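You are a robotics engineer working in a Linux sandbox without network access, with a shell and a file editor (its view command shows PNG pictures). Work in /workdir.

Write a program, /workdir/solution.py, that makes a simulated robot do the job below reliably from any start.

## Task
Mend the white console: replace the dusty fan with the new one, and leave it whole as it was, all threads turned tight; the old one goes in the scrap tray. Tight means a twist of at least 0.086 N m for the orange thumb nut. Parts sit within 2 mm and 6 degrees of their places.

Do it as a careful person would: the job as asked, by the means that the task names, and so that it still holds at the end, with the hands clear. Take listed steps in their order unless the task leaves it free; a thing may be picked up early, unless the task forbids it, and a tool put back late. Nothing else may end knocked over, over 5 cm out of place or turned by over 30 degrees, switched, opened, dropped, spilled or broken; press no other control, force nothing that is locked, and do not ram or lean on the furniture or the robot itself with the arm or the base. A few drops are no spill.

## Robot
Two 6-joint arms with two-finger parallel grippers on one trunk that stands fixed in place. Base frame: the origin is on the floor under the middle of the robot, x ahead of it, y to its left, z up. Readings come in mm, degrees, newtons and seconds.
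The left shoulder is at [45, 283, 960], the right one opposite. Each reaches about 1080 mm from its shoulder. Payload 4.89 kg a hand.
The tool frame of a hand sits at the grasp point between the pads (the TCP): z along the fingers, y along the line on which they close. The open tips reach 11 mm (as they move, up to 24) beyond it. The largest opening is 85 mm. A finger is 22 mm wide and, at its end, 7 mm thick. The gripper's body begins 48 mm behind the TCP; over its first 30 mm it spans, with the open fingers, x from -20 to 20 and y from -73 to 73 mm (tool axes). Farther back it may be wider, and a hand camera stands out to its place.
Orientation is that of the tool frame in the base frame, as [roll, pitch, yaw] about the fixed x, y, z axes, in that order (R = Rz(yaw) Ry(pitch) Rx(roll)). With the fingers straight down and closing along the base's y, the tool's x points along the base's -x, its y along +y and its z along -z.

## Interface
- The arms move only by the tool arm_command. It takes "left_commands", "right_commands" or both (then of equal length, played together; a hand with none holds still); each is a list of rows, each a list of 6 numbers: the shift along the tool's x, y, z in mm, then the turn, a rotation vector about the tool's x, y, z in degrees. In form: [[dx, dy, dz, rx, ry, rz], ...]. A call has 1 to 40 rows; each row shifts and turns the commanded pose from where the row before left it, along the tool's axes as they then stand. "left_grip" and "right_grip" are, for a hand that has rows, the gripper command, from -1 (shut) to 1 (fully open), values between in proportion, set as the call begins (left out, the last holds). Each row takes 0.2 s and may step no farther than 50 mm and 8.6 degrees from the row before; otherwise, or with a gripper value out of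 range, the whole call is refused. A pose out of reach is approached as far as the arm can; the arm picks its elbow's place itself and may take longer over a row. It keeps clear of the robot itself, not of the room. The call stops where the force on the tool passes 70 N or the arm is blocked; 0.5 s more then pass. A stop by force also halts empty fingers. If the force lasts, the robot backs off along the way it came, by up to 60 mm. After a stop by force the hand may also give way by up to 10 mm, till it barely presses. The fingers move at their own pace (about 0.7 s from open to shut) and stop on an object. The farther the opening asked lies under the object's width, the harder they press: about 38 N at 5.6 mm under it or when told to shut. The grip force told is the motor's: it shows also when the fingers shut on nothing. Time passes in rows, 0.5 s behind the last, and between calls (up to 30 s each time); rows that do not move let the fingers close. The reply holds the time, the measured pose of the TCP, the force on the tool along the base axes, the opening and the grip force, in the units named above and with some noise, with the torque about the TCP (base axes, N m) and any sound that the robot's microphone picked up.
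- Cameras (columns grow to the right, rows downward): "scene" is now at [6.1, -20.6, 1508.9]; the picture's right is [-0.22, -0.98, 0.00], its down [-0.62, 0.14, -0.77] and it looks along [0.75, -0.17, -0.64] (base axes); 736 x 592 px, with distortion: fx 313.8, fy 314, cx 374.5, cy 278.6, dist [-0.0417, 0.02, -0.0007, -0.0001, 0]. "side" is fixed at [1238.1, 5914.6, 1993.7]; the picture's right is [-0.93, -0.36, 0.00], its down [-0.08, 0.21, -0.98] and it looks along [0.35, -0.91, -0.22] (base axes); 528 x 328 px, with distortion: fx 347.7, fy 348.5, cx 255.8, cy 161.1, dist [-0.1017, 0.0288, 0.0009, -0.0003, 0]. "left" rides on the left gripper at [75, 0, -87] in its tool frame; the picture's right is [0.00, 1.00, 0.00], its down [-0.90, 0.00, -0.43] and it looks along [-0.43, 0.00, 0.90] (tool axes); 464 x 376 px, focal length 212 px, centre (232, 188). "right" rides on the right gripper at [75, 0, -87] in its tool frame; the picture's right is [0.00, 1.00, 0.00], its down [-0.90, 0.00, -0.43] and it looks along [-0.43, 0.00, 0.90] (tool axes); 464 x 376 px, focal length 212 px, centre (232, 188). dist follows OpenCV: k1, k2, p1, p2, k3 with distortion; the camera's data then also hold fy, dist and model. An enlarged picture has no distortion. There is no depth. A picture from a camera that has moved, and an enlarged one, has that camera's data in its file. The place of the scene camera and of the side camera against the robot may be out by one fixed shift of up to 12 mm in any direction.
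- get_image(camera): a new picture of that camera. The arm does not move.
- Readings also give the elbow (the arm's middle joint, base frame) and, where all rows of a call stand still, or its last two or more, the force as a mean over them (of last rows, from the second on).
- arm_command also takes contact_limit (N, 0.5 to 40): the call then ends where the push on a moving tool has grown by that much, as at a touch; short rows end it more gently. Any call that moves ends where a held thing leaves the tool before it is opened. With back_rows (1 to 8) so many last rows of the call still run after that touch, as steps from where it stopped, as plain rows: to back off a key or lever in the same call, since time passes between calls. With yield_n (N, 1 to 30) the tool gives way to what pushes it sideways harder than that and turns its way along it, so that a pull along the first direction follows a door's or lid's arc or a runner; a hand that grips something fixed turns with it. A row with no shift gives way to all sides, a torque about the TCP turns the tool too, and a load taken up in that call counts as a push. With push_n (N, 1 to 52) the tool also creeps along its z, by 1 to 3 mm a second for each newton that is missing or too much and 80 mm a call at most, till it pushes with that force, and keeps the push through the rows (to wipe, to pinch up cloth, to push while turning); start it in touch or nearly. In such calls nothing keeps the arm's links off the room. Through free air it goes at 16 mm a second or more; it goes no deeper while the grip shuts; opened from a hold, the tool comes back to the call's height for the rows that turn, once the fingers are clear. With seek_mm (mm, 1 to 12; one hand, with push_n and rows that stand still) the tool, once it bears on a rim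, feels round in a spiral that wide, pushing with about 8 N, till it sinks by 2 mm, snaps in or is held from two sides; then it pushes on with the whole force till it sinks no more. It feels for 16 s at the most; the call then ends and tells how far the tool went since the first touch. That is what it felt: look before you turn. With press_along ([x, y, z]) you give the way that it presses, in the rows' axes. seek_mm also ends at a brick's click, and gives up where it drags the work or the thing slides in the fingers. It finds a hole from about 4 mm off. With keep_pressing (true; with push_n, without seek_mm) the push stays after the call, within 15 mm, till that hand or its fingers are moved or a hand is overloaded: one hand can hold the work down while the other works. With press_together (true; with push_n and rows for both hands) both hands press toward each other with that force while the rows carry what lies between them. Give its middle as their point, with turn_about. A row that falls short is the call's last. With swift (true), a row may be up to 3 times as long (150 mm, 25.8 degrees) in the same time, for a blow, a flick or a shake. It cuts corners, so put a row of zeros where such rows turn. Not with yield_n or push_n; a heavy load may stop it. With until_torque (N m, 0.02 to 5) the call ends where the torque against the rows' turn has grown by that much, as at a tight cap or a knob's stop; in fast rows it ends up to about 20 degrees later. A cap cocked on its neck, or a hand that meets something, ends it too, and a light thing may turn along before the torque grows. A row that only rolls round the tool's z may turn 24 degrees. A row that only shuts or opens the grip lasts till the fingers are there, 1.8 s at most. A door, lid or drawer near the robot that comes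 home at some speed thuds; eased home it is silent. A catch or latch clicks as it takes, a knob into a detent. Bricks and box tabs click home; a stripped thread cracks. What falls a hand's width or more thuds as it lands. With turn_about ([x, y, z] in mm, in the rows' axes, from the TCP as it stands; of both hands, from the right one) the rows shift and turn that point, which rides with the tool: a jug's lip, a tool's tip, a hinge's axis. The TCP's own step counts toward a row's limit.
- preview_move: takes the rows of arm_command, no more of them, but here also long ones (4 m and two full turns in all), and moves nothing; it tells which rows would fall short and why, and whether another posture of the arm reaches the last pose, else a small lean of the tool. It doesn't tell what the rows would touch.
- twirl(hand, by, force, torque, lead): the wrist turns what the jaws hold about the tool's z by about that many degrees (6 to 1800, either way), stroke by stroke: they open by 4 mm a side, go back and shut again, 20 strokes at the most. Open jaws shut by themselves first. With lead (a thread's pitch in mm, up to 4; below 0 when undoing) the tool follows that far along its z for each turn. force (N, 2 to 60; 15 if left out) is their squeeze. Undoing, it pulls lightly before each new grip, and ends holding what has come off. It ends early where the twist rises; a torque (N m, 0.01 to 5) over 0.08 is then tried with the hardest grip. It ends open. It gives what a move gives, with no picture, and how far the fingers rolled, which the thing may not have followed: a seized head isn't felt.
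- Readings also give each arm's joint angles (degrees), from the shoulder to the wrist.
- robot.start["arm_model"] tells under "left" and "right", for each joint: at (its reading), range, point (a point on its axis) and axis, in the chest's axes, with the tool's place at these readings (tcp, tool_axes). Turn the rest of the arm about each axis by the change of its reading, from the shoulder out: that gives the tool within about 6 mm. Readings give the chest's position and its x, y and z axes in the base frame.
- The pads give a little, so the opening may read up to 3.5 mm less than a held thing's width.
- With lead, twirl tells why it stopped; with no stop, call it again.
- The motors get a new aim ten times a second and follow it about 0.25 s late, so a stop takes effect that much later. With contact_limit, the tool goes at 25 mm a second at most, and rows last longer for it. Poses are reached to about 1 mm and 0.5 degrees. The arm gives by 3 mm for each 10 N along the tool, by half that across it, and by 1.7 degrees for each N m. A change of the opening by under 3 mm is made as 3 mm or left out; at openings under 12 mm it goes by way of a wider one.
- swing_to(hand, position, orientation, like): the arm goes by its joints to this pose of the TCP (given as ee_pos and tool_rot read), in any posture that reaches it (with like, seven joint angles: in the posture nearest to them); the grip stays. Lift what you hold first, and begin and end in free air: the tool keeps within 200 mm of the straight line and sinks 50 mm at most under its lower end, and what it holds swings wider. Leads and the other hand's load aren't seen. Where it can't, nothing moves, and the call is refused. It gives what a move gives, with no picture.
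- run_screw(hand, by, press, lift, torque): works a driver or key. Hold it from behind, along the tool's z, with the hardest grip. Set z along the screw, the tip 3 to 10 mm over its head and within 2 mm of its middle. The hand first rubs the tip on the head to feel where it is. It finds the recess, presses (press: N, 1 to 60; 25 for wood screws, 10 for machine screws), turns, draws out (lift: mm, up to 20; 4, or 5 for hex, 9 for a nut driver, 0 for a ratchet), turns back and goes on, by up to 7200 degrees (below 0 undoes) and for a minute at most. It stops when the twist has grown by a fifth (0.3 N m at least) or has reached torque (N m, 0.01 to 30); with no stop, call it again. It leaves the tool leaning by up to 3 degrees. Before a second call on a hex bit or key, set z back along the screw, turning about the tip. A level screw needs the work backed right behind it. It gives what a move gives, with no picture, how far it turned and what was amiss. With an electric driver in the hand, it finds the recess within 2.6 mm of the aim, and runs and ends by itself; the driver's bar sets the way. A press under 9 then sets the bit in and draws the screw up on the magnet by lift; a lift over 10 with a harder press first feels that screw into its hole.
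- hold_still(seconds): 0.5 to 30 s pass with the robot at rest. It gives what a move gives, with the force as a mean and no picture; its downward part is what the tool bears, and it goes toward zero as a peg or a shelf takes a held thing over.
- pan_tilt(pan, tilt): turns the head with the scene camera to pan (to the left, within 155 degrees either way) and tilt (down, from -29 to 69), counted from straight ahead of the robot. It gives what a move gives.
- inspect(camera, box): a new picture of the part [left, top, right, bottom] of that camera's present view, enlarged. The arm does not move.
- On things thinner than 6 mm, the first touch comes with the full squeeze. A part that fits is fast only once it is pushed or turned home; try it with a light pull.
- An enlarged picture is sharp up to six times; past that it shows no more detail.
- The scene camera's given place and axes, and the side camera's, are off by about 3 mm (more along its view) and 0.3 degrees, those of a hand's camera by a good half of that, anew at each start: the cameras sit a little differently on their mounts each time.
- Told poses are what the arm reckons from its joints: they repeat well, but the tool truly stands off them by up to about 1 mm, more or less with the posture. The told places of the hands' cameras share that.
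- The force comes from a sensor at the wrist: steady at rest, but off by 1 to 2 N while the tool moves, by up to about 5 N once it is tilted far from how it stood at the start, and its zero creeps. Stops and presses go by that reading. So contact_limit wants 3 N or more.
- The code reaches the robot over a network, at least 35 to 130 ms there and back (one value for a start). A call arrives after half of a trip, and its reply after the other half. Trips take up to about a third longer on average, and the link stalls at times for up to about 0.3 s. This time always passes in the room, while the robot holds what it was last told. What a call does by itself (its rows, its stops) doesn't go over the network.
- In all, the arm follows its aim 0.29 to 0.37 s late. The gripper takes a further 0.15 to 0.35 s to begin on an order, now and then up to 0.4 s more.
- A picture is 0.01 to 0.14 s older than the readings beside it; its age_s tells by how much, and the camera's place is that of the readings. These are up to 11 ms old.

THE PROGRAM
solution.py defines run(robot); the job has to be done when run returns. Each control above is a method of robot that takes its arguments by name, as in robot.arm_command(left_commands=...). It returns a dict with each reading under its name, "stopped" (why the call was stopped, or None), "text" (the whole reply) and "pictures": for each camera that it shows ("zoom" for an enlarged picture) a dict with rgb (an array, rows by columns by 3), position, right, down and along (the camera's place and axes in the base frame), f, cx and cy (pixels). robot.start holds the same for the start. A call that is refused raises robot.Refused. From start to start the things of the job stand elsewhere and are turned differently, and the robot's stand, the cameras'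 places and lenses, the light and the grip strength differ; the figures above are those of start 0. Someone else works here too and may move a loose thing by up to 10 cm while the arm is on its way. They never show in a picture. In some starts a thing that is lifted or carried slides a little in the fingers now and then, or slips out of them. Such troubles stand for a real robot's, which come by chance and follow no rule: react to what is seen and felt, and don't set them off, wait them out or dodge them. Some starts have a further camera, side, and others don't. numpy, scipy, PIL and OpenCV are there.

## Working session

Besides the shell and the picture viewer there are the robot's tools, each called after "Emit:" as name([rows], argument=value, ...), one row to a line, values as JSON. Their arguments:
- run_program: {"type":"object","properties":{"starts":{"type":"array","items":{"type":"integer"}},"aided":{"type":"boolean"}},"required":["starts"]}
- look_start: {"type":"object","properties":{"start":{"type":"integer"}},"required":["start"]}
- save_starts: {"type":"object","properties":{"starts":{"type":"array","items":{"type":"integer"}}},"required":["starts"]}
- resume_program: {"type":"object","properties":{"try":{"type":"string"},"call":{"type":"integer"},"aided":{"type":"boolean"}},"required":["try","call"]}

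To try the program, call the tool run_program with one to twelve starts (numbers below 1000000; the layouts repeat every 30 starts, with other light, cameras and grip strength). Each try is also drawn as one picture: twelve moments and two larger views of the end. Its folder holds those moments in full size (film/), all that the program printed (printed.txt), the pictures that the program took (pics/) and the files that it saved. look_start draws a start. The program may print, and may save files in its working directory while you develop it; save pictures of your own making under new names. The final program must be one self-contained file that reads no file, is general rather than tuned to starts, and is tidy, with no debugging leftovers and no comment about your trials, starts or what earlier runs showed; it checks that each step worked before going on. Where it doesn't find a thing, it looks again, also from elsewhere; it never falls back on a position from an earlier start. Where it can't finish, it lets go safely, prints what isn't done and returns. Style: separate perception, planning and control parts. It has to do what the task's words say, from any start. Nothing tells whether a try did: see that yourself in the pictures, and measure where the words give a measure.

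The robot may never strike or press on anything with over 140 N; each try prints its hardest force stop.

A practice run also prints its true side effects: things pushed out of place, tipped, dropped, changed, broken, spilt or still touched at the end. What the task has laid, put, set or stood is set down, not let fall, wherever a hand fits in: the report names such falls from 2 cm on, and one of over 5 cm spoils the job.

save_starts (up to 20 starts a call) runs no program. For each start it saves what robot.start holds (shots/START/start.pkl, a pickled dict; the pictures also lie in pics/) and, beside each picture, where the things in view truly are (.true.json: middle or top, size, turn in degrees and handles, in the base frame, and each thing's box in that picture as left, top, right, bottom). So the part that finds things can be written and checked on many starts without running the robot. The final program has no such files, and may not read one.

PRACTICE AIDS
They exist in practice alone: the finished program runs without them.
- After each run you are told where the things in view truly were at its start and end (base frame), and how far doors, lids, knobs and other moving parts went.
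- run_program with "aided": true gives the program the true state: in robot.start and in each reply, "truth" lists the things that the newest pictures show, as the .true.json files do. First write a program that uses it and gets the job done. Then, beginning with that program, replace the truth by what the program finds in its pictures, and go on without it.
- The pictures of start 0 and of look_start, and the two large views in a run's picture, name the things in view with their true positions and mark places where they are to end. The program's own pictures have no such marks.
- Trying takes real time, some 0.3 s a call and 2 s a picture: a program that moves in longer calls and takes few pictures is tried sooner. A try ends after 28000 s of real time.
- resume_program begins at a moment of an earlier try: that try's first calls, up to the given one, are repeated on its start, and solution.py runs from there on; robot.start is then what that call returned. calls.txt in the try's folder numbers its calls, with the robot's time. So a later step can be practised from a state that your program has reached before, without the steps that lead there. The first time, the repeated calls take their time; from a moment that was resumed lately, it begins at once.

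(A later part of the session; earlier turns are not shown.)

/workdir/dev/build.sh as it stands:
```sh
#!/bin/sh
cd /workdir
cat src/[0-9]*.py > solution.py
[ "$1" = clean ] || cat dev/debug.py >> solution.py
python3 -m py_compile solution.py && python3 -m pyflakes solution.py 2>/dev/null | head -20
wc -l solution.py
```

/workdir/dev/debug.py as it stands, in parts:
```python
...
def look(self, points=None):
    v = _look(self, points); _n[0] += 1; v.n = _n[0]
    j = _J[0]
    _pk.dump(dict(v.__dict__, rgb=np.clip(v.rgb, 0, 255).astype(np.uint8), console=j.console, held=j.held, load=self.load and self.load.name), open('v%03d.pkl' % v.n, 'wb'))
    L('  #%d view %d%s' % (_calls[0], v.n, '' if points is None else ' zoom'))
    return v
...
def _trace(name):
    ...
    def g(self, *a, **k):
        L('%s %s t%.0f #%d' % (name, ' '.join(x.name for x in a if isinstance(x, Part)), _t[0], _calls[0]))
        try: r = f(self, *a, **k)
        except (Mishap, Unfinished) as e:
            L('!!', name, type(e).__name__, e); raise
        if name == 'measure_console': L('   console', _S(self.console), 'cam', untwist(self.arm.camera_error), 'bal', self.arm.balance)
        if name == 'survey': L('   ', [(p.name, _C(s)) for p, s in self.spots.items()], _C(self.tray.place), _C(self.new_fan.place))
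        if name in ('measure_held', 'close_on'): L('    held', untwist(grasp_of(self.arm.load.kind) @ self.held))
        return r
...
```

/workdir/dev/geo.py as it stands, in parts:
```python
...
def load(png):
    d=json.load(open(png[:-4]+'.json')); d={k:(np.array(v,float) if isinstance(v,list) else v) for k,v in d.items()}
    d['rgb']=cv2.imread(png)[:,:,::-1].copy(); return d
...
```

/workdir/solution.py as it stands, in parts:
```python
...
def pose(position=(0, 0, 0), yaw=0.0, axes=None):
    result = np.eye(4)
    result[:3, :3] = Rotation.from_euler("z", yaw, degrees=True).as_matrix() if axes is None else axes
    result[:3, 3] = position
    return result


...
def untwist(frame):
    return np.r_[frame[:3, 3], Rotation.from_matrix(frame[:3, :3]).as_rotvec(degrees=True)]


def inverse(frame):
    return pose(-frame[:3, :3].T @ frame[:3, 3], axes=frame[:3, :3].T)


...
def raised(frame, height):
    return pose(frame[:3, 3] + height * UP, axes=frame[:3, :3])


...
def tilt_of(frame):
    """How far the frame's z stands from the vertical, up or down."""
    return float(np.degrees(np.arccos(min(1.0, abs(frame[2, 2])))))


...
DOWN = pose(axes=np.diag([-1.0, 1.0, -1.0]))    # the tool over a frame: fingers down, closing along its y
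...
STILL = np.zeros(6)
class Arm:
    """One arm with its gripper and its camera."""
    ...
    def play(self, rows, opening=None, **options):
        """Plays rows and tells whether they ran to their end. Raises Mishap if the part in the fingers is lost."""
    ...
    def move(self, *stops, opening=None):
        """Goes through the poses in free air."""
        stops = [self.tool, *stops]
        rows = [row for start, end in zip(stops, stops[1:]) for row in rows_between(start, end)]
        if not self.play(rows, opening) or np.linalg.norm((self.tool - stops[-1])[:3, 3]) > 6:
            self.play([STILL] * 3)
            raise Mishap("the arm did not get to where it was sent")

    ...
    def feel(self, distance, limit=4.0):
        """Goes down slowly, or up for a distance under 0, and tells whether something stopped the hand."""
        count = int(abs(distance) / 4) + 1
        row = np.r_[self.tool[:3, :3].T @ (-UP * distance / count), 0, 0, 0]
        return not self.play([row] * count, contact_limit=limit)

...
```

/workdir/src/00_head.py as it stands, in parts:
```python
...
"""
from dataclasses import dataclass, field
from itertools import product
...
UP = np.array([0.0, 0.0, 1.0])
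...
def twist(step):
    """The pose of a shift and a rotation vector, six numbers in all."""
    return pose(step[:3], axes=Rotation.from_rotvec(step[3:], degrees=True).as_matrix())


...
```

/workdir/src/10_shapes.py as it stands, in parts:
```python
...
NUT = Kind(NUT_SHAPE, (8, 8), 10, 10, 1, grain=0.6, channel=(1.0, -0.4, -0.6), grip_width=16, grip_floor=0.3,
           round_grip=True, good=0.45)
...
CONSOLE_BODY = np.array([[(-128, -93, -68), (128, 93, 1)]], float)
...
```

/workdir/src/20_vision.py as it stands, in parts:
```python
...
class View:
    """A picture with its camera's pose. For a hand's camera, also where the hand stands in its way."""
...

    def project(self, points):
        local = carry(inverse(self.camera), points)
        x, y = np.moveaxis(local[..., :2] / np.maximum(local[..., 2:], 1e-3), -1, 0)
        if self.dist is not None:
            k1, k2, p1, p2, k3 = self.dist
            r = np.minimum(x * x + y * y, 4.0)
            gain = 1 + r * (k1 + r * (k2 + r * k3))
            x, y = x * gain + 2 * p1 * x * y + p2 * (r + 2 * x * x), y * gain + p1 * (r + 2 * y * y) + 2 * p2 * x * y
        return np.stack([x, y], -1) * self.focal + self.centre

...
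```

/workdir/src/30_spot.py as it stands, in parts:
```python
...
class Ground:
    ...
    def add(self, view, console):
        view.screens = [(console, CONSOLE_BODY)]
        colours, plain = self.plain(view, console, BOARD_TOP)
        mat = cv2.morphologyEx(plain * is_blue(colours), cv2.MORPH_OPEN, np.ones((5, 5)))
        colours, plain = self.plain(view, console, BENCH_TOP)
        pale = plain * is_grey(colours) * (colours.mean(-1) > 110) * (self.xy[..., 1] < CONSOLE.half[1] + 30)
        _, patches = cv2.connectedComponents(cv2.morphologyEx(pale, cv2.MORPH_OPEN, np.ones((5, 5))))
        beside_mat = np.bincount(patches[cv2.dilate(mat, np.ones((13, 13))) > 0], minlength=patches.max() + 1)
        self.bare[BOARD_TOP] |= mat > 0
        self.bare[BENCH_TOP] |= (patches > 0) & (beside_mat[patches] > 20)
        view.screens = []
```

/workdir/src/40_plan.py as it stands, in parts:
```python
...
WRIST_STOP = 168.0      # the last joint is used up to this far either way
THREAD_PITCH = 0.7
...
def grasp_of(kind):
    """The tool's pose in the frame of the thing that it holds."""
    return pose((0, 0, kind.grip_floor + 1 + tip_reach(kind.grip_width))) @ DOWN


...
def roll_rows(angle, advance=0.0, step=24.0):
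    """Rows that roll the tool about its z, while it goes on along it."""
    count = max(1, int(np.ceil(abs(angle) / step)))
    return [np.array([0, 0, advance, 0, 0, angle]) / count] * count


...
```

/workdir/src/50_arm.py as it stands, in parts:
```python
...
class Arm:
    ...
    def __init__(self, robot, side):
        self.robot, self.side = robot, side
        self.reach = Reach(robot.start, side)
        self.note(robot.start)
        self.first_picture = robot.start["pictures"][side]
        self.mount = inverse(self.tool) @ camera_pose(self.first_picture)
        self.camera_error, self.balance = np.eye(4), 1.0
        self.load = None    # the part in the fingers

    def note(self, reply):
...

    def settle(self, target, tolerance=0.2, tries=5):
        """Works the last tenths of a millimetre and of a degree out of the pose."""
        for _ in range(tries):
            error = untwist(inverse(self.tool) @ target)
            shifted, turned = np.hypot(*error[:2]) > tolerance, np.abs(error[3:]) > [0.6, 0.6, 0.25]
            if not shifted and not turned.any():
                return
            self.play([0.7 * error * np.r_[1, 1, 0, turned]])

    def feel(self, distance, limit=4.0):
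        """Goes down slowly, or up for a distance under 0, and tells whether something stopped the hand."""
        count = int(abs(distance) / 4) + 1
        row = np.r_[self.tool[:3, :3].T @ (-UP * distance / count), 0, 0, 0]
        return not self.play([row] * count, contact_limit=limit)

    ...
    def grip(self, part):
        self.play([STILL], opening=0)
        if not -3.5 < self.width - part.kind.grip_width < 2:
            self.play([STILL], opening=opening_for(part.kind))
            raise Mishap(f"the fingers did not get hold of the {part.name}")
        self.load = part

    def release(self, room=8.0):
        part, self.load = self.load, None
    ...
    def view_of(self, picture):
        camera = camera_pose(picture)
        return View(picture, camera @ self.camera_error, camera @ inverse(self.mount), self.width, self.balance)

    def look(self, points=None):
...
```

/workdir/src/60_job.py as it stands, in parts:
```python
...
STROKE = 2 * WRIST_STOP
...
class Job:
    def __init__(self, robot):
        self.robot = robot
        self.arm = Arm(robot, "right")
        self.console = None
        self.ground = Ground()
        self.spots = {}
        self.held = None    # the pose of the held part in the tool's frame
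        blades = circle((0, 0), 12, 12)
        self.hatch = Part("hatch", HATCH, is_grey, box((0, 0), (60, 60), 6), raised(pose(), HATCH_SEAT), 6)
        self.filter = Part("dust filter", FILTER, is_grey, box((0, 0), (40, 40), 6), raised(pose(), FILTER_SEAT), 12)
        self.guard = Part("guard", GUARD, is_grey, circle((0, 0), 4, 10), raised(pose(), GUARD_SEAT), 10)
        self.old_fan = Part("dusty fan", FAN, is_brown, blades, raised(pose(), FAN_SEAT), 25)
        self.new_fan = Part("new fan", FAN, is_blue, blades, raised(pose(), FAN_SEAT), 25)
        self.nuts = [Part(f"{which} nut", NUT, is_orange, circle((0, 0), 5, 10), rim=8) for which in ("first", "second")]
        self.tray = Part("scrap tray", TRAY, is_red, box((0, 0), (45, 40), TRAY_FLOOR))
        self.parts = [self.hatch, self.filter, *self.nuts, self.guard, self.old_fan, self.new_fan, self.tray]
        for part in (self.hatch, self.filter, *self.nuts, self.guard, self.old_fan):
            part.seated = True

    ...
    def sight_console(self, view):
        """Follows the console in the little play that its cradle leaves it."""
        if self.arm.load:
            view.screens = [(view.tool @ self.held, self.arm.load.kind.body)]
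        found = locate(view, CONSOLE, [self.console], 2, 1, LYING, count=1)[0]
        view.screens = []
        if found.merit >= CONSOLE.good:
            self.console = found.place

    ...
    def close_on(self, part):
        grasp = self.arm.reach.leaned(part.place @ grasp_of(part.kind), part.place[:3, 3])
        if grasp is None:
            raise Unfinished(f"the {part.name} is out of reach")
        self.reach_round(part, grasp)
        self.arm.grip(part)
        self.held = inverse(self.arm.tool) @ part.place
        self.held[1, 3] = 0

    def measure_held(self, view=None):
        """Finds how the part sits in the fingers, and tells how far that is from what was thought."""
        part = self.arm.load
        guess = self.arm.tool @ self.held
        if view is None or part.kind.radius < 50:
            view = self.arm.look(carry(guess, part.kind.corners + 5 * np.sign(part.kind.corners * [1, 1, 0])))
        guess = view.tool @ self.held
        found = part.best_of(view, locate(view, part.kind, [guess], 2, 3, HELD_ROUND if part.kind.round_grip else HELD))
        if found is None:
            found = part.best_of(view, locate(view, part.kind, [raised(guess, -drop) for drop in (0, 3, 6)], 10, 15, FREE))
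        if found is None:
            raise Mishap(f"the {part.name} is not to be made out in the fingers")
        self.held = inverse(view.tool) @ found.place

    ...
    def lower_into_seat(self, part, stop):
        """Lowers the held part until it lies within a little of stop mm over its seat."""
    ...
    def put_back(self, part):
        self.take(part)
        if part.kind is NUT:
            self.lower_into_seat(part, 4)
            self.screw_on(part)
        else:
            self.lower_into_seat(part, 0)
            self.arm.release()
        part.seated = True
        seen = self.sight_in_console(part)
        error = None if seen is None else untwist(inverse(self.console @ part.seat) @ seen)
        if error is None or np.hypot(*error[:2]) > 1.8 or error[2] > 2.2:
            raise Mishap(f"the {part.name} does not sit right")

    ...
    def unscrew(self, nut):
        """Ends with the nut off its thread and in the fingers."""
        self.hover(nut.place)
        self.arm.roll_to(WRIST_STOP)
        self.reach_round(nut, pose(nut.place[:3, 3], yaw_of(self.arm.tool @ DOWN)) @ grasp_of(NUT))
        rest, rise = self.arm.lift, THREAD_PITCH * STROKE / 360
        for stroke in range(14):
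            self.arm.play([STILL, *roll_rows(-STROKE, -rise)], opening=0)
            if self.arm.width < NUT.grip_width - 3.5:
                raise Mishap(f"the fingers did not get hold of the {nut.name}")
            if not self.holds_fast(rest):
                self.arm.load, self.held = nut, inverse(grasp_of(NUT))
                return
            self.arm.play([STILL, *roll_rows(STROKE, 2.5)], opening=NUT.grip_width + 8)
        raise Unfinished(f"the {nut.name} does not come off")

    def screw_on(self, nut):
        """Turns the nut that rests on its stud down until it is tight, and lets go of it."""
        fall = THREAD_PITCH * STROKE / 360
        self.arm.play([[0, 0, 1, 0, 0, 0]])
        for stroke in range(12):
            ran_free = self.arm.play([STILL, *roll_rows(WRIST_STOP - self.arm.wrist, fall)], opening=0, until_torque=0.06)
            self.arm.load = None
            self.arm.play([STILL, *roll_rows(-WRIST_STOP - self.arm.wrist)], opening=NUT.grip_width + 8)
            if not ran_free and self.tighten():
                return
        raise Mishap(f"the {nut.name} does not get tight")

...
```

Emit:
run_program(starts=[0], aided=true)

```text
start 0: the program ran to its end; ended at 100 s after 73 calls; force stops 0; side effects: none; picture: runs/014_start0/film.png
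truly, at the start (base frame, mm): new fan middle [489.0, -18.0, 757.0], turned -169.0 degrees; fan hatch middle [711.0, -110.0, 821.0], turned -45.0 degrees; scrap top [626.0, 110.0, 754.0], turned -45.0 degrees; yellow small plug middle [534.0, 252.0, 749.0], turned 135.0 degrees; blue flat plug middle [512.0, 285.0, 749.0], turned 135.0 degrees; purple small plug middle [478.0, 304.0, 749.0], turned 135.0 degrees; scrap tray middle [626.0, 110.0, 762.0], turned -45.0 degrees; red flat plug middle [457.0, 337.0, 749.0], turned 135.0 degrees; yellow lead middle [633.0, 352.0, 747.0]; blue lead middle [614.0, 386.0, 747.0]; purple lead middle [578.0, 404.0, 747.0]; green small plug middle [423.0, 357.0, 749.0], turned 135.0 degrees; lead mat middle [582.0, 408.0, 742.0], turned -45.0 degrees; red lead middle [559.0, 438.0, 747.0]; white console middle [711.0, -110.0, 784.0], turned -45.0 degrees; green lead middle [523.0, 457.0, 747.0]
truly, at the end (base frame, mm): new fan middle [489.0, -18.0, 757.0], turned -169.0 degrees; fan hatch middle [711.0, -110.0, 821.0], turned -45.0 degrees; scrap top [626.0, 110.0, 754.0], turned -45.0 degrees; white console middle [711.0, -110.0, 784.0], turned -45.0 degrees; console work board middle [732.0, -88.0, 749.0], turned -45.0 degrees; scrap tray middle [626.0, 110.0, 762.0], turned -45.0 degrees; yellow small plug middle [534.0, 252.0, 749.0], turned 135.0 degrees; blue flat plug middle [512.0, 285.0, 749.0], turned 135.0 degrees; purple small plug middle [478.0, 304.0, 749.0], turned 135.0 degrees; red flat plug middle [457.0, 337.0, 749.0], turned 135.0 degrees; yellow lead middle [633.0, 352.0, 747.0]; blue lead middle [614.0, 386.0, 747.0]; purple lead middle [578.0, 404.0, 747.0]; green small plug middle [423.0, 357.0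, 749.0], turned 135.0 degrees; lead mat middle [582.0, 408.0, 742.0], turned -45.0 degrees; red lead middle [559.0, 438.0, 747.0]
still (0.4 0.1 0.1|-0.1) (-0.4 -0.8 -1.0|-0.1) (-0.3 -0.9 -0.9|-0.1) (-0.3 -0.9 -0.9|-0.1) (-0.3 -0.9 -0.9|-0.1) down(-0.4 -1.1 -0.4|-0.1)
still (0.3 0.4 -0.1|0.2) (0.1 0.5 -0.3|-0.1) (0.1 0.5 -0.3|-0.1) (0.1 0.5 -0.3|-0.1) (0.1 0.5 -0.3|-0.1) down(-0.1 0.8 0.4|-0.1)
still (0.5 -0.2 -0.4|0.2) (0.4 -0.3 -0.6|0.2) (0.4 -0.3 -0.6|0.2) (0.4 -0.3 -0.6|0.2) (0.4 -0.3 -0.6|0.2) down(0.5 -0.1 -0.5|0.2)
back (-0.2 -0.3 0.4|0.2) (-0.4 -0.2 0.3|-0.4) (0.8 0.3 0.3|0.2) (-0.5 0.0 -0.7|0.1) (0.3 -0.7 0.5|-0.4) down(0.1 -0.4 -0.2|-0.4)
back (-0.6 0.3 0.3|0.3) (0.8 -0.3 0.4|-0.2) (-0.4 0.1 -0.6|-0.2) (-0.5 0.3 0.6|0.3) (0.8 -0.3 -0.0|-0.2) down(0.6 -0.2 -0.5|-0.2)
back (0.6 0.2 1.0|-0.2) (-1.0 0.0 -0.4|0.3) (0.4 -0.2 -0.6|-0.1) (0.3 -0.4 0.4|-0.1) (-0.7 0.3 0.1|-0.1) down(-0.4 0.7 0.3|-0.1)
backz (0.3 -0.7 0.0|0.0) (0.3 0.7 -0.1|0.0) (-0.4 0.0 -0.1|0.0) (0.4 -0.4 0.0|0.0) (-0.8 0.2 0.1|0.0) down(-0.4 0.3 0.4|0.0)
backz (-0.2 -0.4 0.5|0.4) (0.4 0.6 -0.3|-0.1) (-0.1 -0.2 -0.5|-0.1) (-0.3 0.1 0.3|-0.1) (0.4 -0.4 -0.0|-0.1) down(0.3 -0.5 -0.2|-0.1)
backz (0.0 -0.1 -0.4|0.4) (-0.4 0.5 0.1|-0.1) (0.5 -0.1 0.1|-0.1) (-0.6 0.4 -0.1|-0.1) (0.2 0.1 0.6|-0.1) down(0.2 -0.1 0.2|-0.1)
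slow (-0.1 0.3 0.5|0.3) (0.0 -0.1 -0.9|-0.2) (0.0 -0.3 0.3|-0.2) (0.0 -0.3 0.3|-0.2) (-0.2 -0.3 -0.6|0.3) down(0.5 0.3 0.1|0.3)
slow (-0.3 0.2 -0.5|0.0) (-0.3 0.2 -0.5|0.0) (0.7 -0.4 0.6|0.0) (-0.3 0.0 0.8|0.0) (1.2 0.5 -1.5|0.0) down(1.3 0.4 -1.2|0.0)
slow (-0.7 -0.3 0.5|-0.3) (-0.2 0.8 0.1|0.2) (-0.7 -0.1 0.0|0.2) (0.1 -1.1 -0.0|-0.3) (-0.1 0.6 -0.1|-0.3) down(0.6 0.5 -0.5|-0.3)
```

```bash
cd /workdir && cat src/[0-5]*.py > solution.py && cat >> solution.py <<'EOF'
def run(robot):
    np.set_printoptions(precision=1,suppress=True,linewidth=200,floatmode='fixed')
    a=Arm(robot,'right'); rng=np.random.default_rng(1)
    T=pose((711,-110,870),-45)@DOWN
    a.move(T)
    def E(T): e=untwist(inverse(T)@a.tool); return '(%.1f %.1f %.1f|%.1f)'%(e[0],e[1],e[2],e[5])
    z=np.array([0,0,1.,0,0,0])
    for name,d in (('diag',np.array([1.5,1.5,-1.5,0,0,1])),('z5',-5*z),('diag4',np.array([4,4,-4,0,0,2.]))):
        out=[]
        for i in range(7): a.play([d,STILL,-d]); out.append(E(T))
        print(name,*out)
    out=[]
    for i in range(7): a.play([-8*z,STILL]+[z]*8); out.append(E(T))
    print('slowz',*out); out=[]
    for i in range(7): a.play([-8*z,STILL,8*z,STILL,STILL,STILL]); out.append(E(T))
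    print('tail',*out); out=[]
    for i in range(7): a.play([-8*z]); a.play([4*z]*2,contact_limit=4); out.append(E(T))
    print('feel',*out); out=[]
    for i in range(5):
        d=np.r_[rng.uniform(-30,30,2),-10,0,0,0]; a.play([d,STILL,-d]); out.append(E(T)); a.play([STILL]*2); out.append(E(T)+' /')
    print('rand',*out)
EOF
```

```text
(no output)
```

Emit:
run_program(starts=[0], aided=true)

```text
start 0: the program ran to its end; ended at 90 s after 60 calls; force stops 0; side effects: none; picture: runs/015_start0/film.png
truly, at the start (base frame, mm): new fan middle [489.0, -18.0, 757.0], turned -169.0 degrees; fan hatch middle [711.0, -110.0, 821.0], turned -45.0 degrees; scrap top [626.0, 110.0, 754.0], turned -45.0 degrees; yellow small plug middle [534.0, 252.0, 749.0], turned 135.0 degrees; blue flat plug middle [512.0, 285.0, 749.0], turned 135.0 degrees; purple small plug middle [478.0, 304.0, 749.0], turned 135.0 degrees; scrap tray middle [626.0, 110.0, 762.0], turned -45.0 degrees; red flat plug middle [457.0, 337.0, 749.0], turned 135.0 degrees; yellow lead middle [633.0, 352.0, 747.0]; blue lead middle [614.0, 386.0, 747.0]; purple lead middle [578.0, 404.0, 747.0]; green small plug middle [423.0, 357.0, 749.0], turned 135.0 degrees; lead mat middle [582.0, 408.0, 742.0], turned -45.0 degrees; red lead middle [559.0, 438.0, 747.0]; white console middle [711.0, -110.0, 784.0], turned -45.0 degrees; green lead middle [523.0, 457.0, 747.0]
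truly, at the end (base frame, mm): new fan middle [489.0, -18.0, 757.0], turned -169.0 degrees; fan hatch middle [711.0, -110.0, 821.0], turned -45.0 degrees; scrap top [626.0, 110.0, 754.0], turned -45.0 degrees; white console middle [711.0, -110.0, 784.0], turned -45.0 degrees; console work board middle [732.0, -88.0, 749.0], turned -45.0 degrees; scrap tray middle [626.0, 110.0, 762.0], turned -45.0 degrees; yellow small plug middle [534.0, 252.0, 749.0], turned 135.0 degrees; blue flat plug middle [512.0, 285.0, 749.0], turned 135.0 degrees; purple small plug middle [478.0, 304.0, 749.0], turned 135.0 degrees; red flat plug middle [457.0, 337.0, 749.0], turned 135.0 degrees; yellow lead middle [633.0, 352.0, 747.0]; blue lead middle [614.0, 386.0, 747.0]; purple lead middle [578.0, 404.0, 747.0]; green small plug middle [423.0, 357.0, 749.0], turned 135.0 degrees; lead mat middle [582.0, 408.0, 742.0], turned -45.0 degrees; red lead middle [559.0, 438.0, 747.0]
diag (0.3 0.1 -0.3|0.1) (0.4 0.2 -0.2|0.1) (0.1 0.4 -0.4|0.1) (0.0 0.1 -0.5|0.1) (0.1 0.2 -0.5|0.1) (1.1 -0.4 -0.4|-0.1) (1.0 -0.3 -0.4|-0.1)
z5 (0.9 -0.2 0.0|-0.1) (1.1 -0.2 -0.5|-0.1) (1.0 -0.1 0.0|-0.1) (1.0 -0.1 -0.4|-0.1) (1.1 -0.1 0.0|-0.1) (1.0 -0.1 0.0|-0.1) (1.1 -0.2 -0.3|-0.1)
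diag4 (0.7 -0.1 -0.2|-0.0) (0.8 -0.5 0.1|-0.0) (0.9 -0.4 -0.3|0.2) (0.9 -0.5 -0.3|0.2) (1.6 -1.3 0.4|-0.1) (1.6 -1.3 0.3|-0.1) (1.5 -1.2 0.0|-0.1)
slowz (1.4 -1.1 0.0|-0.1) (1.4 -1.1 -0.1|-0.1) (1.8 -1.1 -0.3|-0.1) (1.8 -1.1 -0.2|-0.1) (1.8 -1.0 0.1|-0.1) (1.7 -1.1 0.2|-0.1) (1.8 -1.2 -0.4|-0.1)
tail (1.0 -1.7 -0.2|-0.1) (1.3 -1.4 -0.3|-0.1) (1.3 -1.4 0.2|-0.1) (1.3 -1.3 -0.3|-0.1) (1.4 -1.4 0.3|-0.1) (1.3 -1.3 0.0|-0.1) (1.5 -1.3 0.0|-0.1)
feel (1.8 -1.1 0.4|-0.1) (1.5 -1.2 -0.3|-0.1) (1.7 -1.1 -0.1|-0.1) (1.6 -1.3 0.4|-0.1) (1.6 -1.3 -0.4|-0.1) (1.9 -1.2 0.1|-0.1) (1.9 -1.2 -0.1|-0.1)
rand (2.1 -0.8 -0.2|-0.1) (1.9 -1.1 -0.3|-0.1) / (1.6 -1.8 0.7|-0.1) (1.8 -1.9 0.1|-0.1) / (1.2 -1.1 0.1|-0.1) (1.2 -1.2 -0.1|-0.1) / (1.4 -1.1 -0.4|-0.1) (1.2 -1.2 0.0|-0.1) / (1.7 -1.7 -0.4|-0.1) (1.6 -1.7 -0.3|-0.1) /
```

```bash
cd /workdir && cat src/[0-5]*.py > solution.py && cat >> solution.py <<'EOF'
def run(robot):
    a=Arm(robot,'right'); rng=np.random.default_rng(1)
    base=pose((780,-110,870),-45)@DOWN
    a.move(base)
    def err(T): return untwist(inverse(a.tool)@T)
    def E(T): e=err(T); return '(%.1f %.1f|%.1f)'%(e[0],e[1],e[5])
    for k in range(12):
        T=base@pose(np.r_[rng.uniform(-25,25,2),0],rng.uniform(-3,3))
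        a.move(raised(T,20),T); out=[E(T)]
        for i in range(3):
            e=err(T); g=1.0 if k<6 else 0.8
            if np.hypot(*e[:2])<0.2: break
            e*=g
            a.play([[e[0],e[1],0,-np.degrees(e[1]/242),np.degrees(e[0]/242),e[5] if abs(e[5])>0.25 else 0]])
            out.append(E(T))
        a.feel(3); out.append('down'+E(raised(T,-3)))
        a.feel(10); out.append('down'+E(raised(T,-13)))
        print(*out,'tilt %.2f'%tilt_of(a.tool))
EOF
```

```text
(no output)
```

Emit:
run_program(starts=[0], aided=true)

```text
start 0: the program ran to its end; ended at 74 s after 70 calls; force stops 0; side effects: none; picture: runs/016_start0/film.png
truly, at the start (base frame, mm): new fan middle [489.0, -18.0, 757.0], turned -169.0 degrees; fan hatch middle [711.0, -110.0, 821.0], turned -45.0 degrees; scrap top [626.0, 110.0, 754.0], turned -45.0 degrees; yellow small plug middle [534.0, 252.0, 749.0], turned 135.0 degrees; blue flat plug middle [512.0, 285.0, 749.0], turned 135.0 degrees; purple small plug middle [478.0, 304.0, 749.0], turned 135.0 degrees; scrap tray middle [626.0, 110.0, 762.0], turned -45.0 degrees; red flat plug middle [457.0, 337.0, 749.0], turned 135.0 degrees; yellow lead middle [633.0, 352.0, 747.0]; blue lead middle [614.0, 386.0, 747.0]; purple lead middle [578.0, 404.0, 747.0]; green small plug middle [423.0, 357.0, 749.0], turned 135.0 degrees; lead mat middle [582.0, 408.0, 742.0], turned -45.0 degrees; red lead middle [559.0, 438.0, 747.0]; white console middle [711.0, -110.0, 784.0], turned -45.0 degrees; green lead middle [523.0, 457.0, 747.0]
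truly, at the end (base frame, mm): new fan middle [489.0, -18.0, 757.0], turned -169.0 degrees; fan hatch middle [711.0, -110.0, 821.0], turned -45.0 degrees; scrap top [626.0, 110.0, 754.0], turned -45.0 degrees; white console middle [711.0, -110.0, 784.0], turned -45.0 degrees; console work board middle [732.0, -88.0, 749.0], turned -45.0 degrees; scrap tray middle [626.0, 110.0, 762.0], turned -45.0 degrees; yellow small plug middle [534.0, 252.0, 749.0], turned 135.0 degrees; blue flat plug middle [512.0, 285.0, 749.0], turned 135.0 degrees; purple small plug middle [478.0, 304.0, 749.0], turned 135.0 degrees; red flat plug middle [457.0, 337.0, 749.0], turned 135.0 degrees; yellow lead middle [633.0, 352.0, 747.0]; blue lead middle [614.0, 386.0, 747.0]; console leaflet middle [942.0, 198.0, 873.0], turned -48.0 degrees; purple lead middle [578.0, 404.0, 747.0]; green small plug middle [423.0, 357.0, 749.0], turned 135.0 degrees; lead mat middle [582.0, 408.0, 742.0], turned -45.0 degrees
(0.5 -0.4|0.1) (0.2 -0.3|-0.0) (-1.0 0.0|-0.0) (0.6 0.5|-0.0) down(0.6 0.3|-0.0) down(0.6 0.4|-0.0) tilt 0.36
(-0.6 0.5|0.0) (0.4 -0.3|0.0) (0.4 -0.3|0.0) (-0.8 0.3|0.0) down(-0.6 0.2|0.0) down(-0.6 0.1|0.0) tilt 0.36
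(0.5 0.3|0.3) (-0.2 -0.6|-0.2) (0.5 0.4|-0.2) (-0.8 -0.1|-0.2) down(-0.9 0.1|-0.2) down(-0.8 0.1|-0.2) tilt 0.14
(1.1 0.2|-0.3) (-0.8 0.0|0.2) (0.4 -0.8|0.2) (0.1 0.9|0.2) down(0.1 0.7|0.2) down(-0.1 0.9|0.2) tilt 0.50
(-0.2 -0.6|-0.1) (0.5 0.4|-0.1) (-0.9 -0.1|-0.1) (0.5 0.3|-0.1) down(0.4 0.1|-0.1) down(0.3 0.3|-0.1) tilt 0.36
(0.2 -0.3|0.0) (0.2 -0.4|0.0) (-0.9 0.1|0.0) (0.5 0.7|0.0) down(0.4 0.6|0.0) down(0.6 0.4|0.0) tilt 0.14
(-0.1 -0.1|0.2) down(-0.2 -0.2|0.2) down(-0.1 -0.5|0.2) tilt 0.36
(-0.4 0.6|0.1) (0.3 0.3|0.1) (0.3 0.3|0.1) (-0.3 -0.5|0.1) down(-0.4 -0.6|0.1) down(-0.2 -0.9|0.1) tilt 0.20
(-0.0 -0.3|-0.2) (-0.0 -0.3|-0.1) (0.7 0.8|-0.1) (0.0 -0.1|-0.1) down(0.0 0.1|-0.1) down(0.0 -0.1|-0.1) tilt 0.14
(-0.8 0.3|-0.1) (0.4 -0.3|0.0) (0.4 -0.3|0.0) (-0.8 0.2|0.0) down(-0.5 0.5|0.0) down(-0.2 0.4|0.0) tilt 0.10
(-0.7 -0.0|-0.4) (0.8 0.0|0.1) (-0.5 -0.3|0.1) (-0.1 0.5|0.1) down(0.0 0.5|0.1) down(-0.1 -0.0|0.1) tilt 0.10
(0.7 0.1|-0.1) (-0.7 0.3|-0.2) (0.1 -0.4|-0.2) (0.0 -0.5|-0.2) down(0.2 -0.1|-0.2) down(0.0 -0.4|-0.2) tilt 0.28
```

```bash
cd /workdir && python3 - <<'EOF'
s=open('src/50_arm.py').read()
a=s.index('    def settle('); b=s.index('    def feel(self')
s=s[:a]+'''    def settle(self, target, tolerance=0.35, tries=4):
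        """Works the last tenths of a millimetre out of the pose. The joints stick, so each try takes a run-up."""
        for _ in range(tries):
            error = untwist(inverse(self.tool) @ target)
            if np.hypot(*error[:2]) < tolerance and abs(error[5]) < tolerance:
                return
            outward = self.reach.outward(self.tool)
            away = twist(np.r_[self.tool[:3, :3].T @ (3 * np.cross(UP, outward) - 3 * outward + UP), 0, 0, 1])
            self.play([untwist(away), STILL, untwist(inverse(away) @ twist(error * [0.8, 0.8, 0, 0, 0, 0.8]))])

'''+s[b:]
s=s.replace('''        self.load = None    # the part in the fingers
''','''        self.load, self.held = None, None   # the part in the fingers, and its pose in the tool's frame
''')
s=s.replace('''        self.load = part

''','''        self.load, self.held = part, inverse(self.tool) @ part.place
        self.held[1, 3] = 0

''')
s=s.replace('''        return View(picture, camera @ self.camera_error, camera @ inverse(self.mount), self.width, self.balance)
''','''        view = View(picture, camera @ self.camera_error, camera @ inverse(self.mount), self.width, self.balance)
        view.screens = [(view.tool @ self.held, self.load.kind.body)] if self.load else []
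        return view
''')
open('src/50_arm.py','w').write(s)
s=open('src/30_spot.py').read()
s=s.replace('''        view.screens = [(console, CONSOLE_BODY)]
''','''        view = view.behind(*view.screens, (console, CONSOLE_BODY))
''').replace('''        view.screens = []
''','')
open('src/30_spot.py','w').write(s)
s=open('src/20_vision.py').read()
s=s.replace('''    def project(self, points):''','''    def behind(self, *screens):
        """The same view with these things in the way."""
        view = copy(self)
        view.screens = list(screens)
        return view

    def project(self, points):''')
open('src/20_vision.py','w').write(s)
s=open('src/00_head.py').read()
s=s.replace("from dataclasses import dataclass, field","from copy import copy\nfrom dataclasses import dataclass")
open('src/00_head.py','w').write(s)
s=open('src/60_job.py').read()
s=s.replace('''        self.held = None    # the pose of the held part in the tool's frame
''','')
s=s.replace('''        if self.arm.load:
            view.screens = [(view.tool @ self.held, self.arm.load.kind.body)]
''','').replace('''        view.screens = []
''','')
s=s.replace('''        self.held = inverse(self.arm.tool) @ part.place
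        self.held[1, 3] = 0
''','')
s=s.replace("        guess = view.tool @ self.held\n","        view, guess = view.behind(), view.tool @ self.held\n")
s=s.replace('self.held','self.arm.held')
s=s.replace('''            self.arm.play([STILL, *roll_rows(STROKE, 2.5)], opening=NUT.grip_width + 8)
''','''            too_high = self.arm.tool[2, 3] + 1.6 - (start + (stroke + 1) * rise)
            self.arm.play([STILL, *roll_rows(STROKE, too_high)], opening=NUT.grip_width + 8)
''')
s=s.replace('''        rest, rise = self.arm.lift, THREAD_PITCH * STROKE / 360
''','''        rest, rise = self.arm.lift, THREAD_PITCH * STROKE / 360
        start = (nut.place @ grasp_of(NUT))[2, 3]
''')
s=s.replace('''        self.arm.play([[0, 0, 1, 0, 0, 0]])
        for stroke in range(12):''','''        start, end = self.arm.tool[2, 3], (self.console @ nut.seat @ grasp_of(NUT))[2, 3]
        self.arm.play([[0, 0, 1, 0, 0, 0]])
        for stroke in range(12):''')
s=s.replace('''            self.arm.play([STILL, *roll_rows(-WRIST_STOP - self.arm.wrist)], opening=NUT.grip_width + 8)
''','''            too_high = self.arm.tool[2, 3] - max(min(start, end + 4) - (stroke + 1) * fall, end)
            self.arm.play([STILL, *roll_rows(-WRIST_STOP - self.arm.wrist, too_high)], opening=NUT.grip_width + 8)
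''')
s=s.replace('''            self.lower_into_seat(part, 0)
''','''            self.lower_into_seat(part, 0)
            self.arm.feel(10, limit=20 if part is self.hatch else 8)
''')
open('src/60_job.py','w').write(s)
s=open('dev/debug.py').read()
s=s.replace('held=j.held','held=self.held').replace('@ self.held','@ self.arm.held')
open('dev/debug.py','w').write(s)
EOF
dev/build.sh
```

```text
1308 solution.py
```

Emit:
run_program(starts=[1], aided=true)

```text
start 1: the program ran to its end; ended at 425 s after 261 calls; force stops 0; side effects: gc nut1 is still touched; picture: runs/017_start1/film.png
truly, at the start (base frame, mm): new fan middle [520.0, 100.0, 757.0], turned -12.0 degrees; fan hatch middle [781.0, -39.0, 821.0], turned -45.0 degrees; scrap top [697.0, 180.0, 754.0], turned -45.0 degrees; white console middle [781.0, -39.0, 784.0], turned -45.0 degrees; yellow small plug middle [604.0, 323.0, 749.0], turned 135.0 degrees; blue flat plug middle [583.0, 355.0, 749.0], turned 135.0 degrees; purple small plug middle [549.0, 375.0, 749.0], turned 135.0 degrees; console work board middle [803.0, -18.0, 749.0], turned -45.0 degrees; red flat plug middle [528.0, 408.0, 749.0], turned 135.0 degrees; scrap tray middle [697.0, 180.0, 762.0], turned -45.0 degrees; green small plug middle [494.0, 428.0, 749.0], turned 135.0 degrees
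truly, at the end (base frame, mm): new fan middle [782.0, -39.0, 783.0], turned -45.0 degrees; fan guard middle [782.0, -40.0, 796.0], turned -45.0 degrees; dust filter middle [495.0, 270.0, 747.0], turned -45.0 degrees; orange thumb nut middle [613.0, 114.0, 755.0], turned -68.0 degrees; orange thumb nut middle [689.0, 52.0, 957.0], turned -68.0 degrees; fan hatch middle [397.0, 176.0, 749.0], turned -45.0 degrees; dusty fan middle [695.0, 182.0, 761.0], turned -45.0 degrees; scrap top [697.0, 180.0, 754.0], turned -45.0 degrees; white console middle [782.0, -39.0, 784.0], turned -45.0 degrees; scrap tray middle [697.0, 180.0, 762.0], turned -45.0 degrees; console work board middle [803.0, -18.0, 749.0], turned -45.0 degrees; yellow small plug middle [604.0, 323.0, 749.0], turned 135.0 degrees; blue flat plug middle [583.0, 355.0, 749.0], turned 135.0 degrees; purple small plug middle [549.0, 375.0, 749.0], turned 135.0 degrees; console leaflet middle [1046.0, 231.0, 873.0], turned -29.0 degrees; yellow lead middle [704.0, 423.0, 747.0]
Trying again: the hatch slipped out of the fingers.
Trying again: the guard slipped out of the fingers.
Trying again: the second nut is not to be made out in the fingers.
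Trying again: the second nut is not to be made out in the fingers.
Trying again: the second nut is not to be made out in the fingers.
Trying again: the second nut is not to be made out in the fingers.
Trying again: the second nut is not to be made out in the fingers.
Stopped: the second nut is not to be made out in the fingers. Not done: fit the second nut; fit the first nut; fit the dust filter; fit the hatch; check the work.
time 424.9 calls 261 views 43
```

```bash
cd /workdir; dev/lg 017 150 | grep -v "CONSOLE\|^close_on\|^take" | head -70; grep -n "heard\|left the\|leaves\|slip" runs/017_start1/log.txt | cut -c1-330
```

```text
find_console  t0 #0
measure_console  t8 #4
   console [781.39 -38.56 818.1 ] y-44.94 t0.07 cam [ 0.47 -0.96  0.99 -0.07 -0.09 -0.05] bal [1.15 1.1  1.04]
survey  t27 #14
    fit v4 FAN [-284.02  -87.12  -68.33] y32.93 t1.54 vs guess [-116.79  -87.45   -0.56    0.41    1.48   32.92] q [0.91, 0.9, 0.5, 0.48] seen 0.51 1.
    fit v4 TRAY [-215.41   94.2   -66.13] y-0.01 t0.61 vs guess [-48.18  93.86   1.88   0.68  -0.06  -0.01] q [1.0, 1.0, 0.53] seen 1.00 0.3s
    [('hatch', '[-424. -120.  -78.] y0.00 t0.00'), ('dust filter', '[-420.   16.  -78.] y0.00 t0.00'), ('guard', '[-176.  -76.  -68.] y0.00 t0.00'), (
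lay_aside hatch t34 #19
    fit v6 HATCH [ 0.1  -0.   -6.44] y0.00 t0.04 vs guess [ 0.1  -0.   -0.44  0.    0.04  0.  ] q [0.99, 0.26, 0.23] seen 0.91 0.1s
    held [-0.32  0.   -0.31 -0.03  0.14 -0.28]
set_down  t48 #29
!! set_down Mishap the hatch slipped out of the fingers
!! lay_aside Mishap the hatch slipped out of the fingers
lay_aside hatch t49 #30
find hatch t49 #30
    fit v7 HATCH [-180.51  -60.92   48.32] y-0.08 t4.52 vs guess [11.52 -7.58 -1.94  4.07  2.15 -0.15] q [0.21, 0.14, 0.12] seen 0.74 0.1s
    fit v7 HATCH [-181.59  -54.06   50.08] y-0.26 t3.12 vs guess [10.45 -0.72 -0.17  2.89  1.36 -0.3 ] q [0.2, 0.14, 0.13, 0.12] seen 0.73 0.8s
    fit v8 HATCH [-92.29 -26.03  -0.24] y0.76 t0.32 vs guess [136.16  27.03  67.79   0.29   0.27   0.76] q [1.0, 0.9, 0.87, 0.36] seen 0.91 1.9s
    fit v9 HATCH [-91.88 -26.26  -0.61] y0.72 t0.12 vs guess [ 0.41 -0.23 -0.37 -0.24 -0.11 -0.04] q [0.99, 0.93, 0.85] seen 0.91 0.1s
    held [ 0.37  0.    0.31  0.25 -0.04 -0.16]
set_down  t63 #41
lay_aside dust filter t71 #45
    fit v10 FILTER [ -0.28   0.08 -18.24] y0.01 t0.06 vs guess [-0.28  0.08 -0.24 -0.   -0.06  0.01] q [0.92, 0.43, 0.28] seen 1.00 0.1s
    held [-0.24  0.   -0.3  -0.13  0.46 -0.08]
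set_down  t82 #53
lay_aside first nut t89 #57
    fit v12 NUT [-24.79 -25.22 -25.  ] y2.15 t0.00 vs guess [ 0.21 -0.22  0.   -0.   -0.    2.15] q [0.74, 0.32, 0.14] seen 0.77 0.0s
unscrew first nut t94 #61
set_down  t176 #91
lay_aside second nut t185 #96
    fit v14 NUT [ 24.4   25.52 -25.  ] y4.81 t0.00 vs guess [-0.6   0.52  0.    0.   -0.    4.81] q [0.62, 0.57, 0.55] seen 0.78 0.0s
unscrew second nut t188 #100
set_down  t270 #130
lay_aside guard t280 #135
    fit v16 GUARD [ -0.12   0.55 -26.62] y0.01 t0.80 vs guess [-0.12  0.55  0.38  0.2  -0.78  0.01] q [0.77, 0.39, 0.37] seen 1.00 0.1s
    held [-0.51  0.    0.06  0.18  0.21 -0.23]
set_down  t296 #148
scrap dusty fan t303 #152
    fit v18 FAN [ -0.26   0.05 -41.33] y0.00 t0.16 vs guess [-0.26  0.05  0.67 -0.02  0.16  0.  ] q [0.95, 0.26, 0.26] seen 0.78 0.1s
    held [ 0.23  0.    0.29 -0.11 -0.22  0.09]
find scrap tray t316 #163
    fit v19 TRAY [-216.95   94.69  -65.85] y0.05 t0.45 vs guess [-1.24  0.32  0.14 -0.2   0.26  0.08] q [0.69, 0.65, 0.56] seen 0.53 0.0s
    fit v19 TRAY [-216.59   95.44  -68.73] y-0.00 t0.25 vs guess [-0.89  1.05 -2.75 -0.84  0.06  0.03] q [0.96, 0.96, 0.96, 0.96] seen 0.53 0.3s
set_down  t319 #165
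put_back new fan t326 #169
find new fan t326 #169
    fit v20 FAN [-283.57  -86.51  -67.88] y33.27 t0.17 vs guess [ 0.92 -0.12  0.27 -0.76 -1.18  0.37] q [0.97, 0.36, 0.21] seen 0.78 0.1s
    held [-0.31  0.   -0.22  0.04 -0.3  -0.04]
lower_into_seat new fan t337 #177
measure_held  t339 #179
    fit v22 FAN [ 0.38  0.31 29.07] y0.18 t0.17 vs guess [-0.05  0.13  0.51  0.01 -0.01  0.13] q [0.76] seen 0.75 0.0s
    held [-0.37  0.13  0.29  0.04 -0.31  0.09]
    fit v24 FAN [  0.46   0.14 -41.76] y-0.23 t0.02 vs guess [ 0.46  0.14  0.24  0.   -0.02 -0.23] q [0.91, 0.4, 0.23] seen 0.78 0.1s
put_back guard t365 #201
find guard t365 #201
    fit v25 GUARD [-177.06  -74.9   -68.15] y-0.10 t0.38 vs guess [-0.33  0.07 -0.44  0.05 -0.43  0.02] q [0.82, 0.36, 0.32] seen 1.00 0.1s
    held [ 0.02  0.   -0.31  0.05  0.17  0.19]
lower_into_seat guard t374 #208
!! lower_into_seat Mishap the guard slipped out of the fingers
!! put_back Mishap the guard slipped out of the fingers
put_back guard t375 #209
find guard t375 #209
    fit v26 GUARD [-28.84 -11.63  50.15] y-1.12 t1.16 vs guess [-6.45 -2.47  0.52 -0.8  -0.8  -1.03] q [0.31, 0.3, 0.29] seen 1.00 0.1s
    fit v26 GUARD [-38.58   3.61 -62.22] y9.64 t13.84 vs guess [ -16.12   12.94 -111.84    9.63  -10.09   10.51] q [0.35, 0.32, 0.32, 0.31] seen 0.53 
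    fit v27 GUARD [-100.91  -47.68    1.67] y3.50 t2.72 vs guess [-42.46 -38.54  69.51   2.64   0.88   3.48] q [0.68, 0.42, 0.4, 0.38] seen 1.00 0.8s
    fit v28 GUARD [-101.05  -47.57    0.41] y3.51 t0.36 vs guess [-0.12  0.06 -1.27 -2.63 -1.21  0.04] q [0.7, 0.4, 0.32] seen 1.00 0.1s
    held [-0.59  0.   -0.14 -0.06 -0.21 -0.1 ]
lower_into_seat guard t388 #220
measure_held  t389 #222
    fit v30 GUARD [-0.72  0.01 22.57] y0.57 t0.46 vs guess [-0.59  0.33  0.1   0.08  0.17  0.31] q [0.6] seen 0.58 0.0s
47:  #28 t47  n3 {'_limit': 12} [ 0.83 -0.18 32.91] y0.28 t0.14 j63 F [0.2, 0.3, -1.1] Tz 0.03 w 13.9 45.3  heard: pop
52:  #30 t49  n12 {} [-192.03  -53.34   50.24] y0.28 t0.34 j75 F [0.5, 0.1, -0.9] Tz 0.02 w 0.0 31.9 stopped in row 5 the held thing left the tool
54:!! set_down Mishap the hatch slipped out of the fingers
55:!! lay_aside Mishap the hatch slipped out of the fingers
379:  #209 t375  n4 {} [-22.38  -9.18  49.62] y-0.19 t0.10 j65 F [0.7, 0.1, -0.9] Tz 0.02 w 0.0 32.3 stopped in row 4 the held thing left the tool
381:!! lower_into_seat Mishap the guard slipped out of the fingers
382:!! put_back Mishap the guard slipped out of the fingers
```

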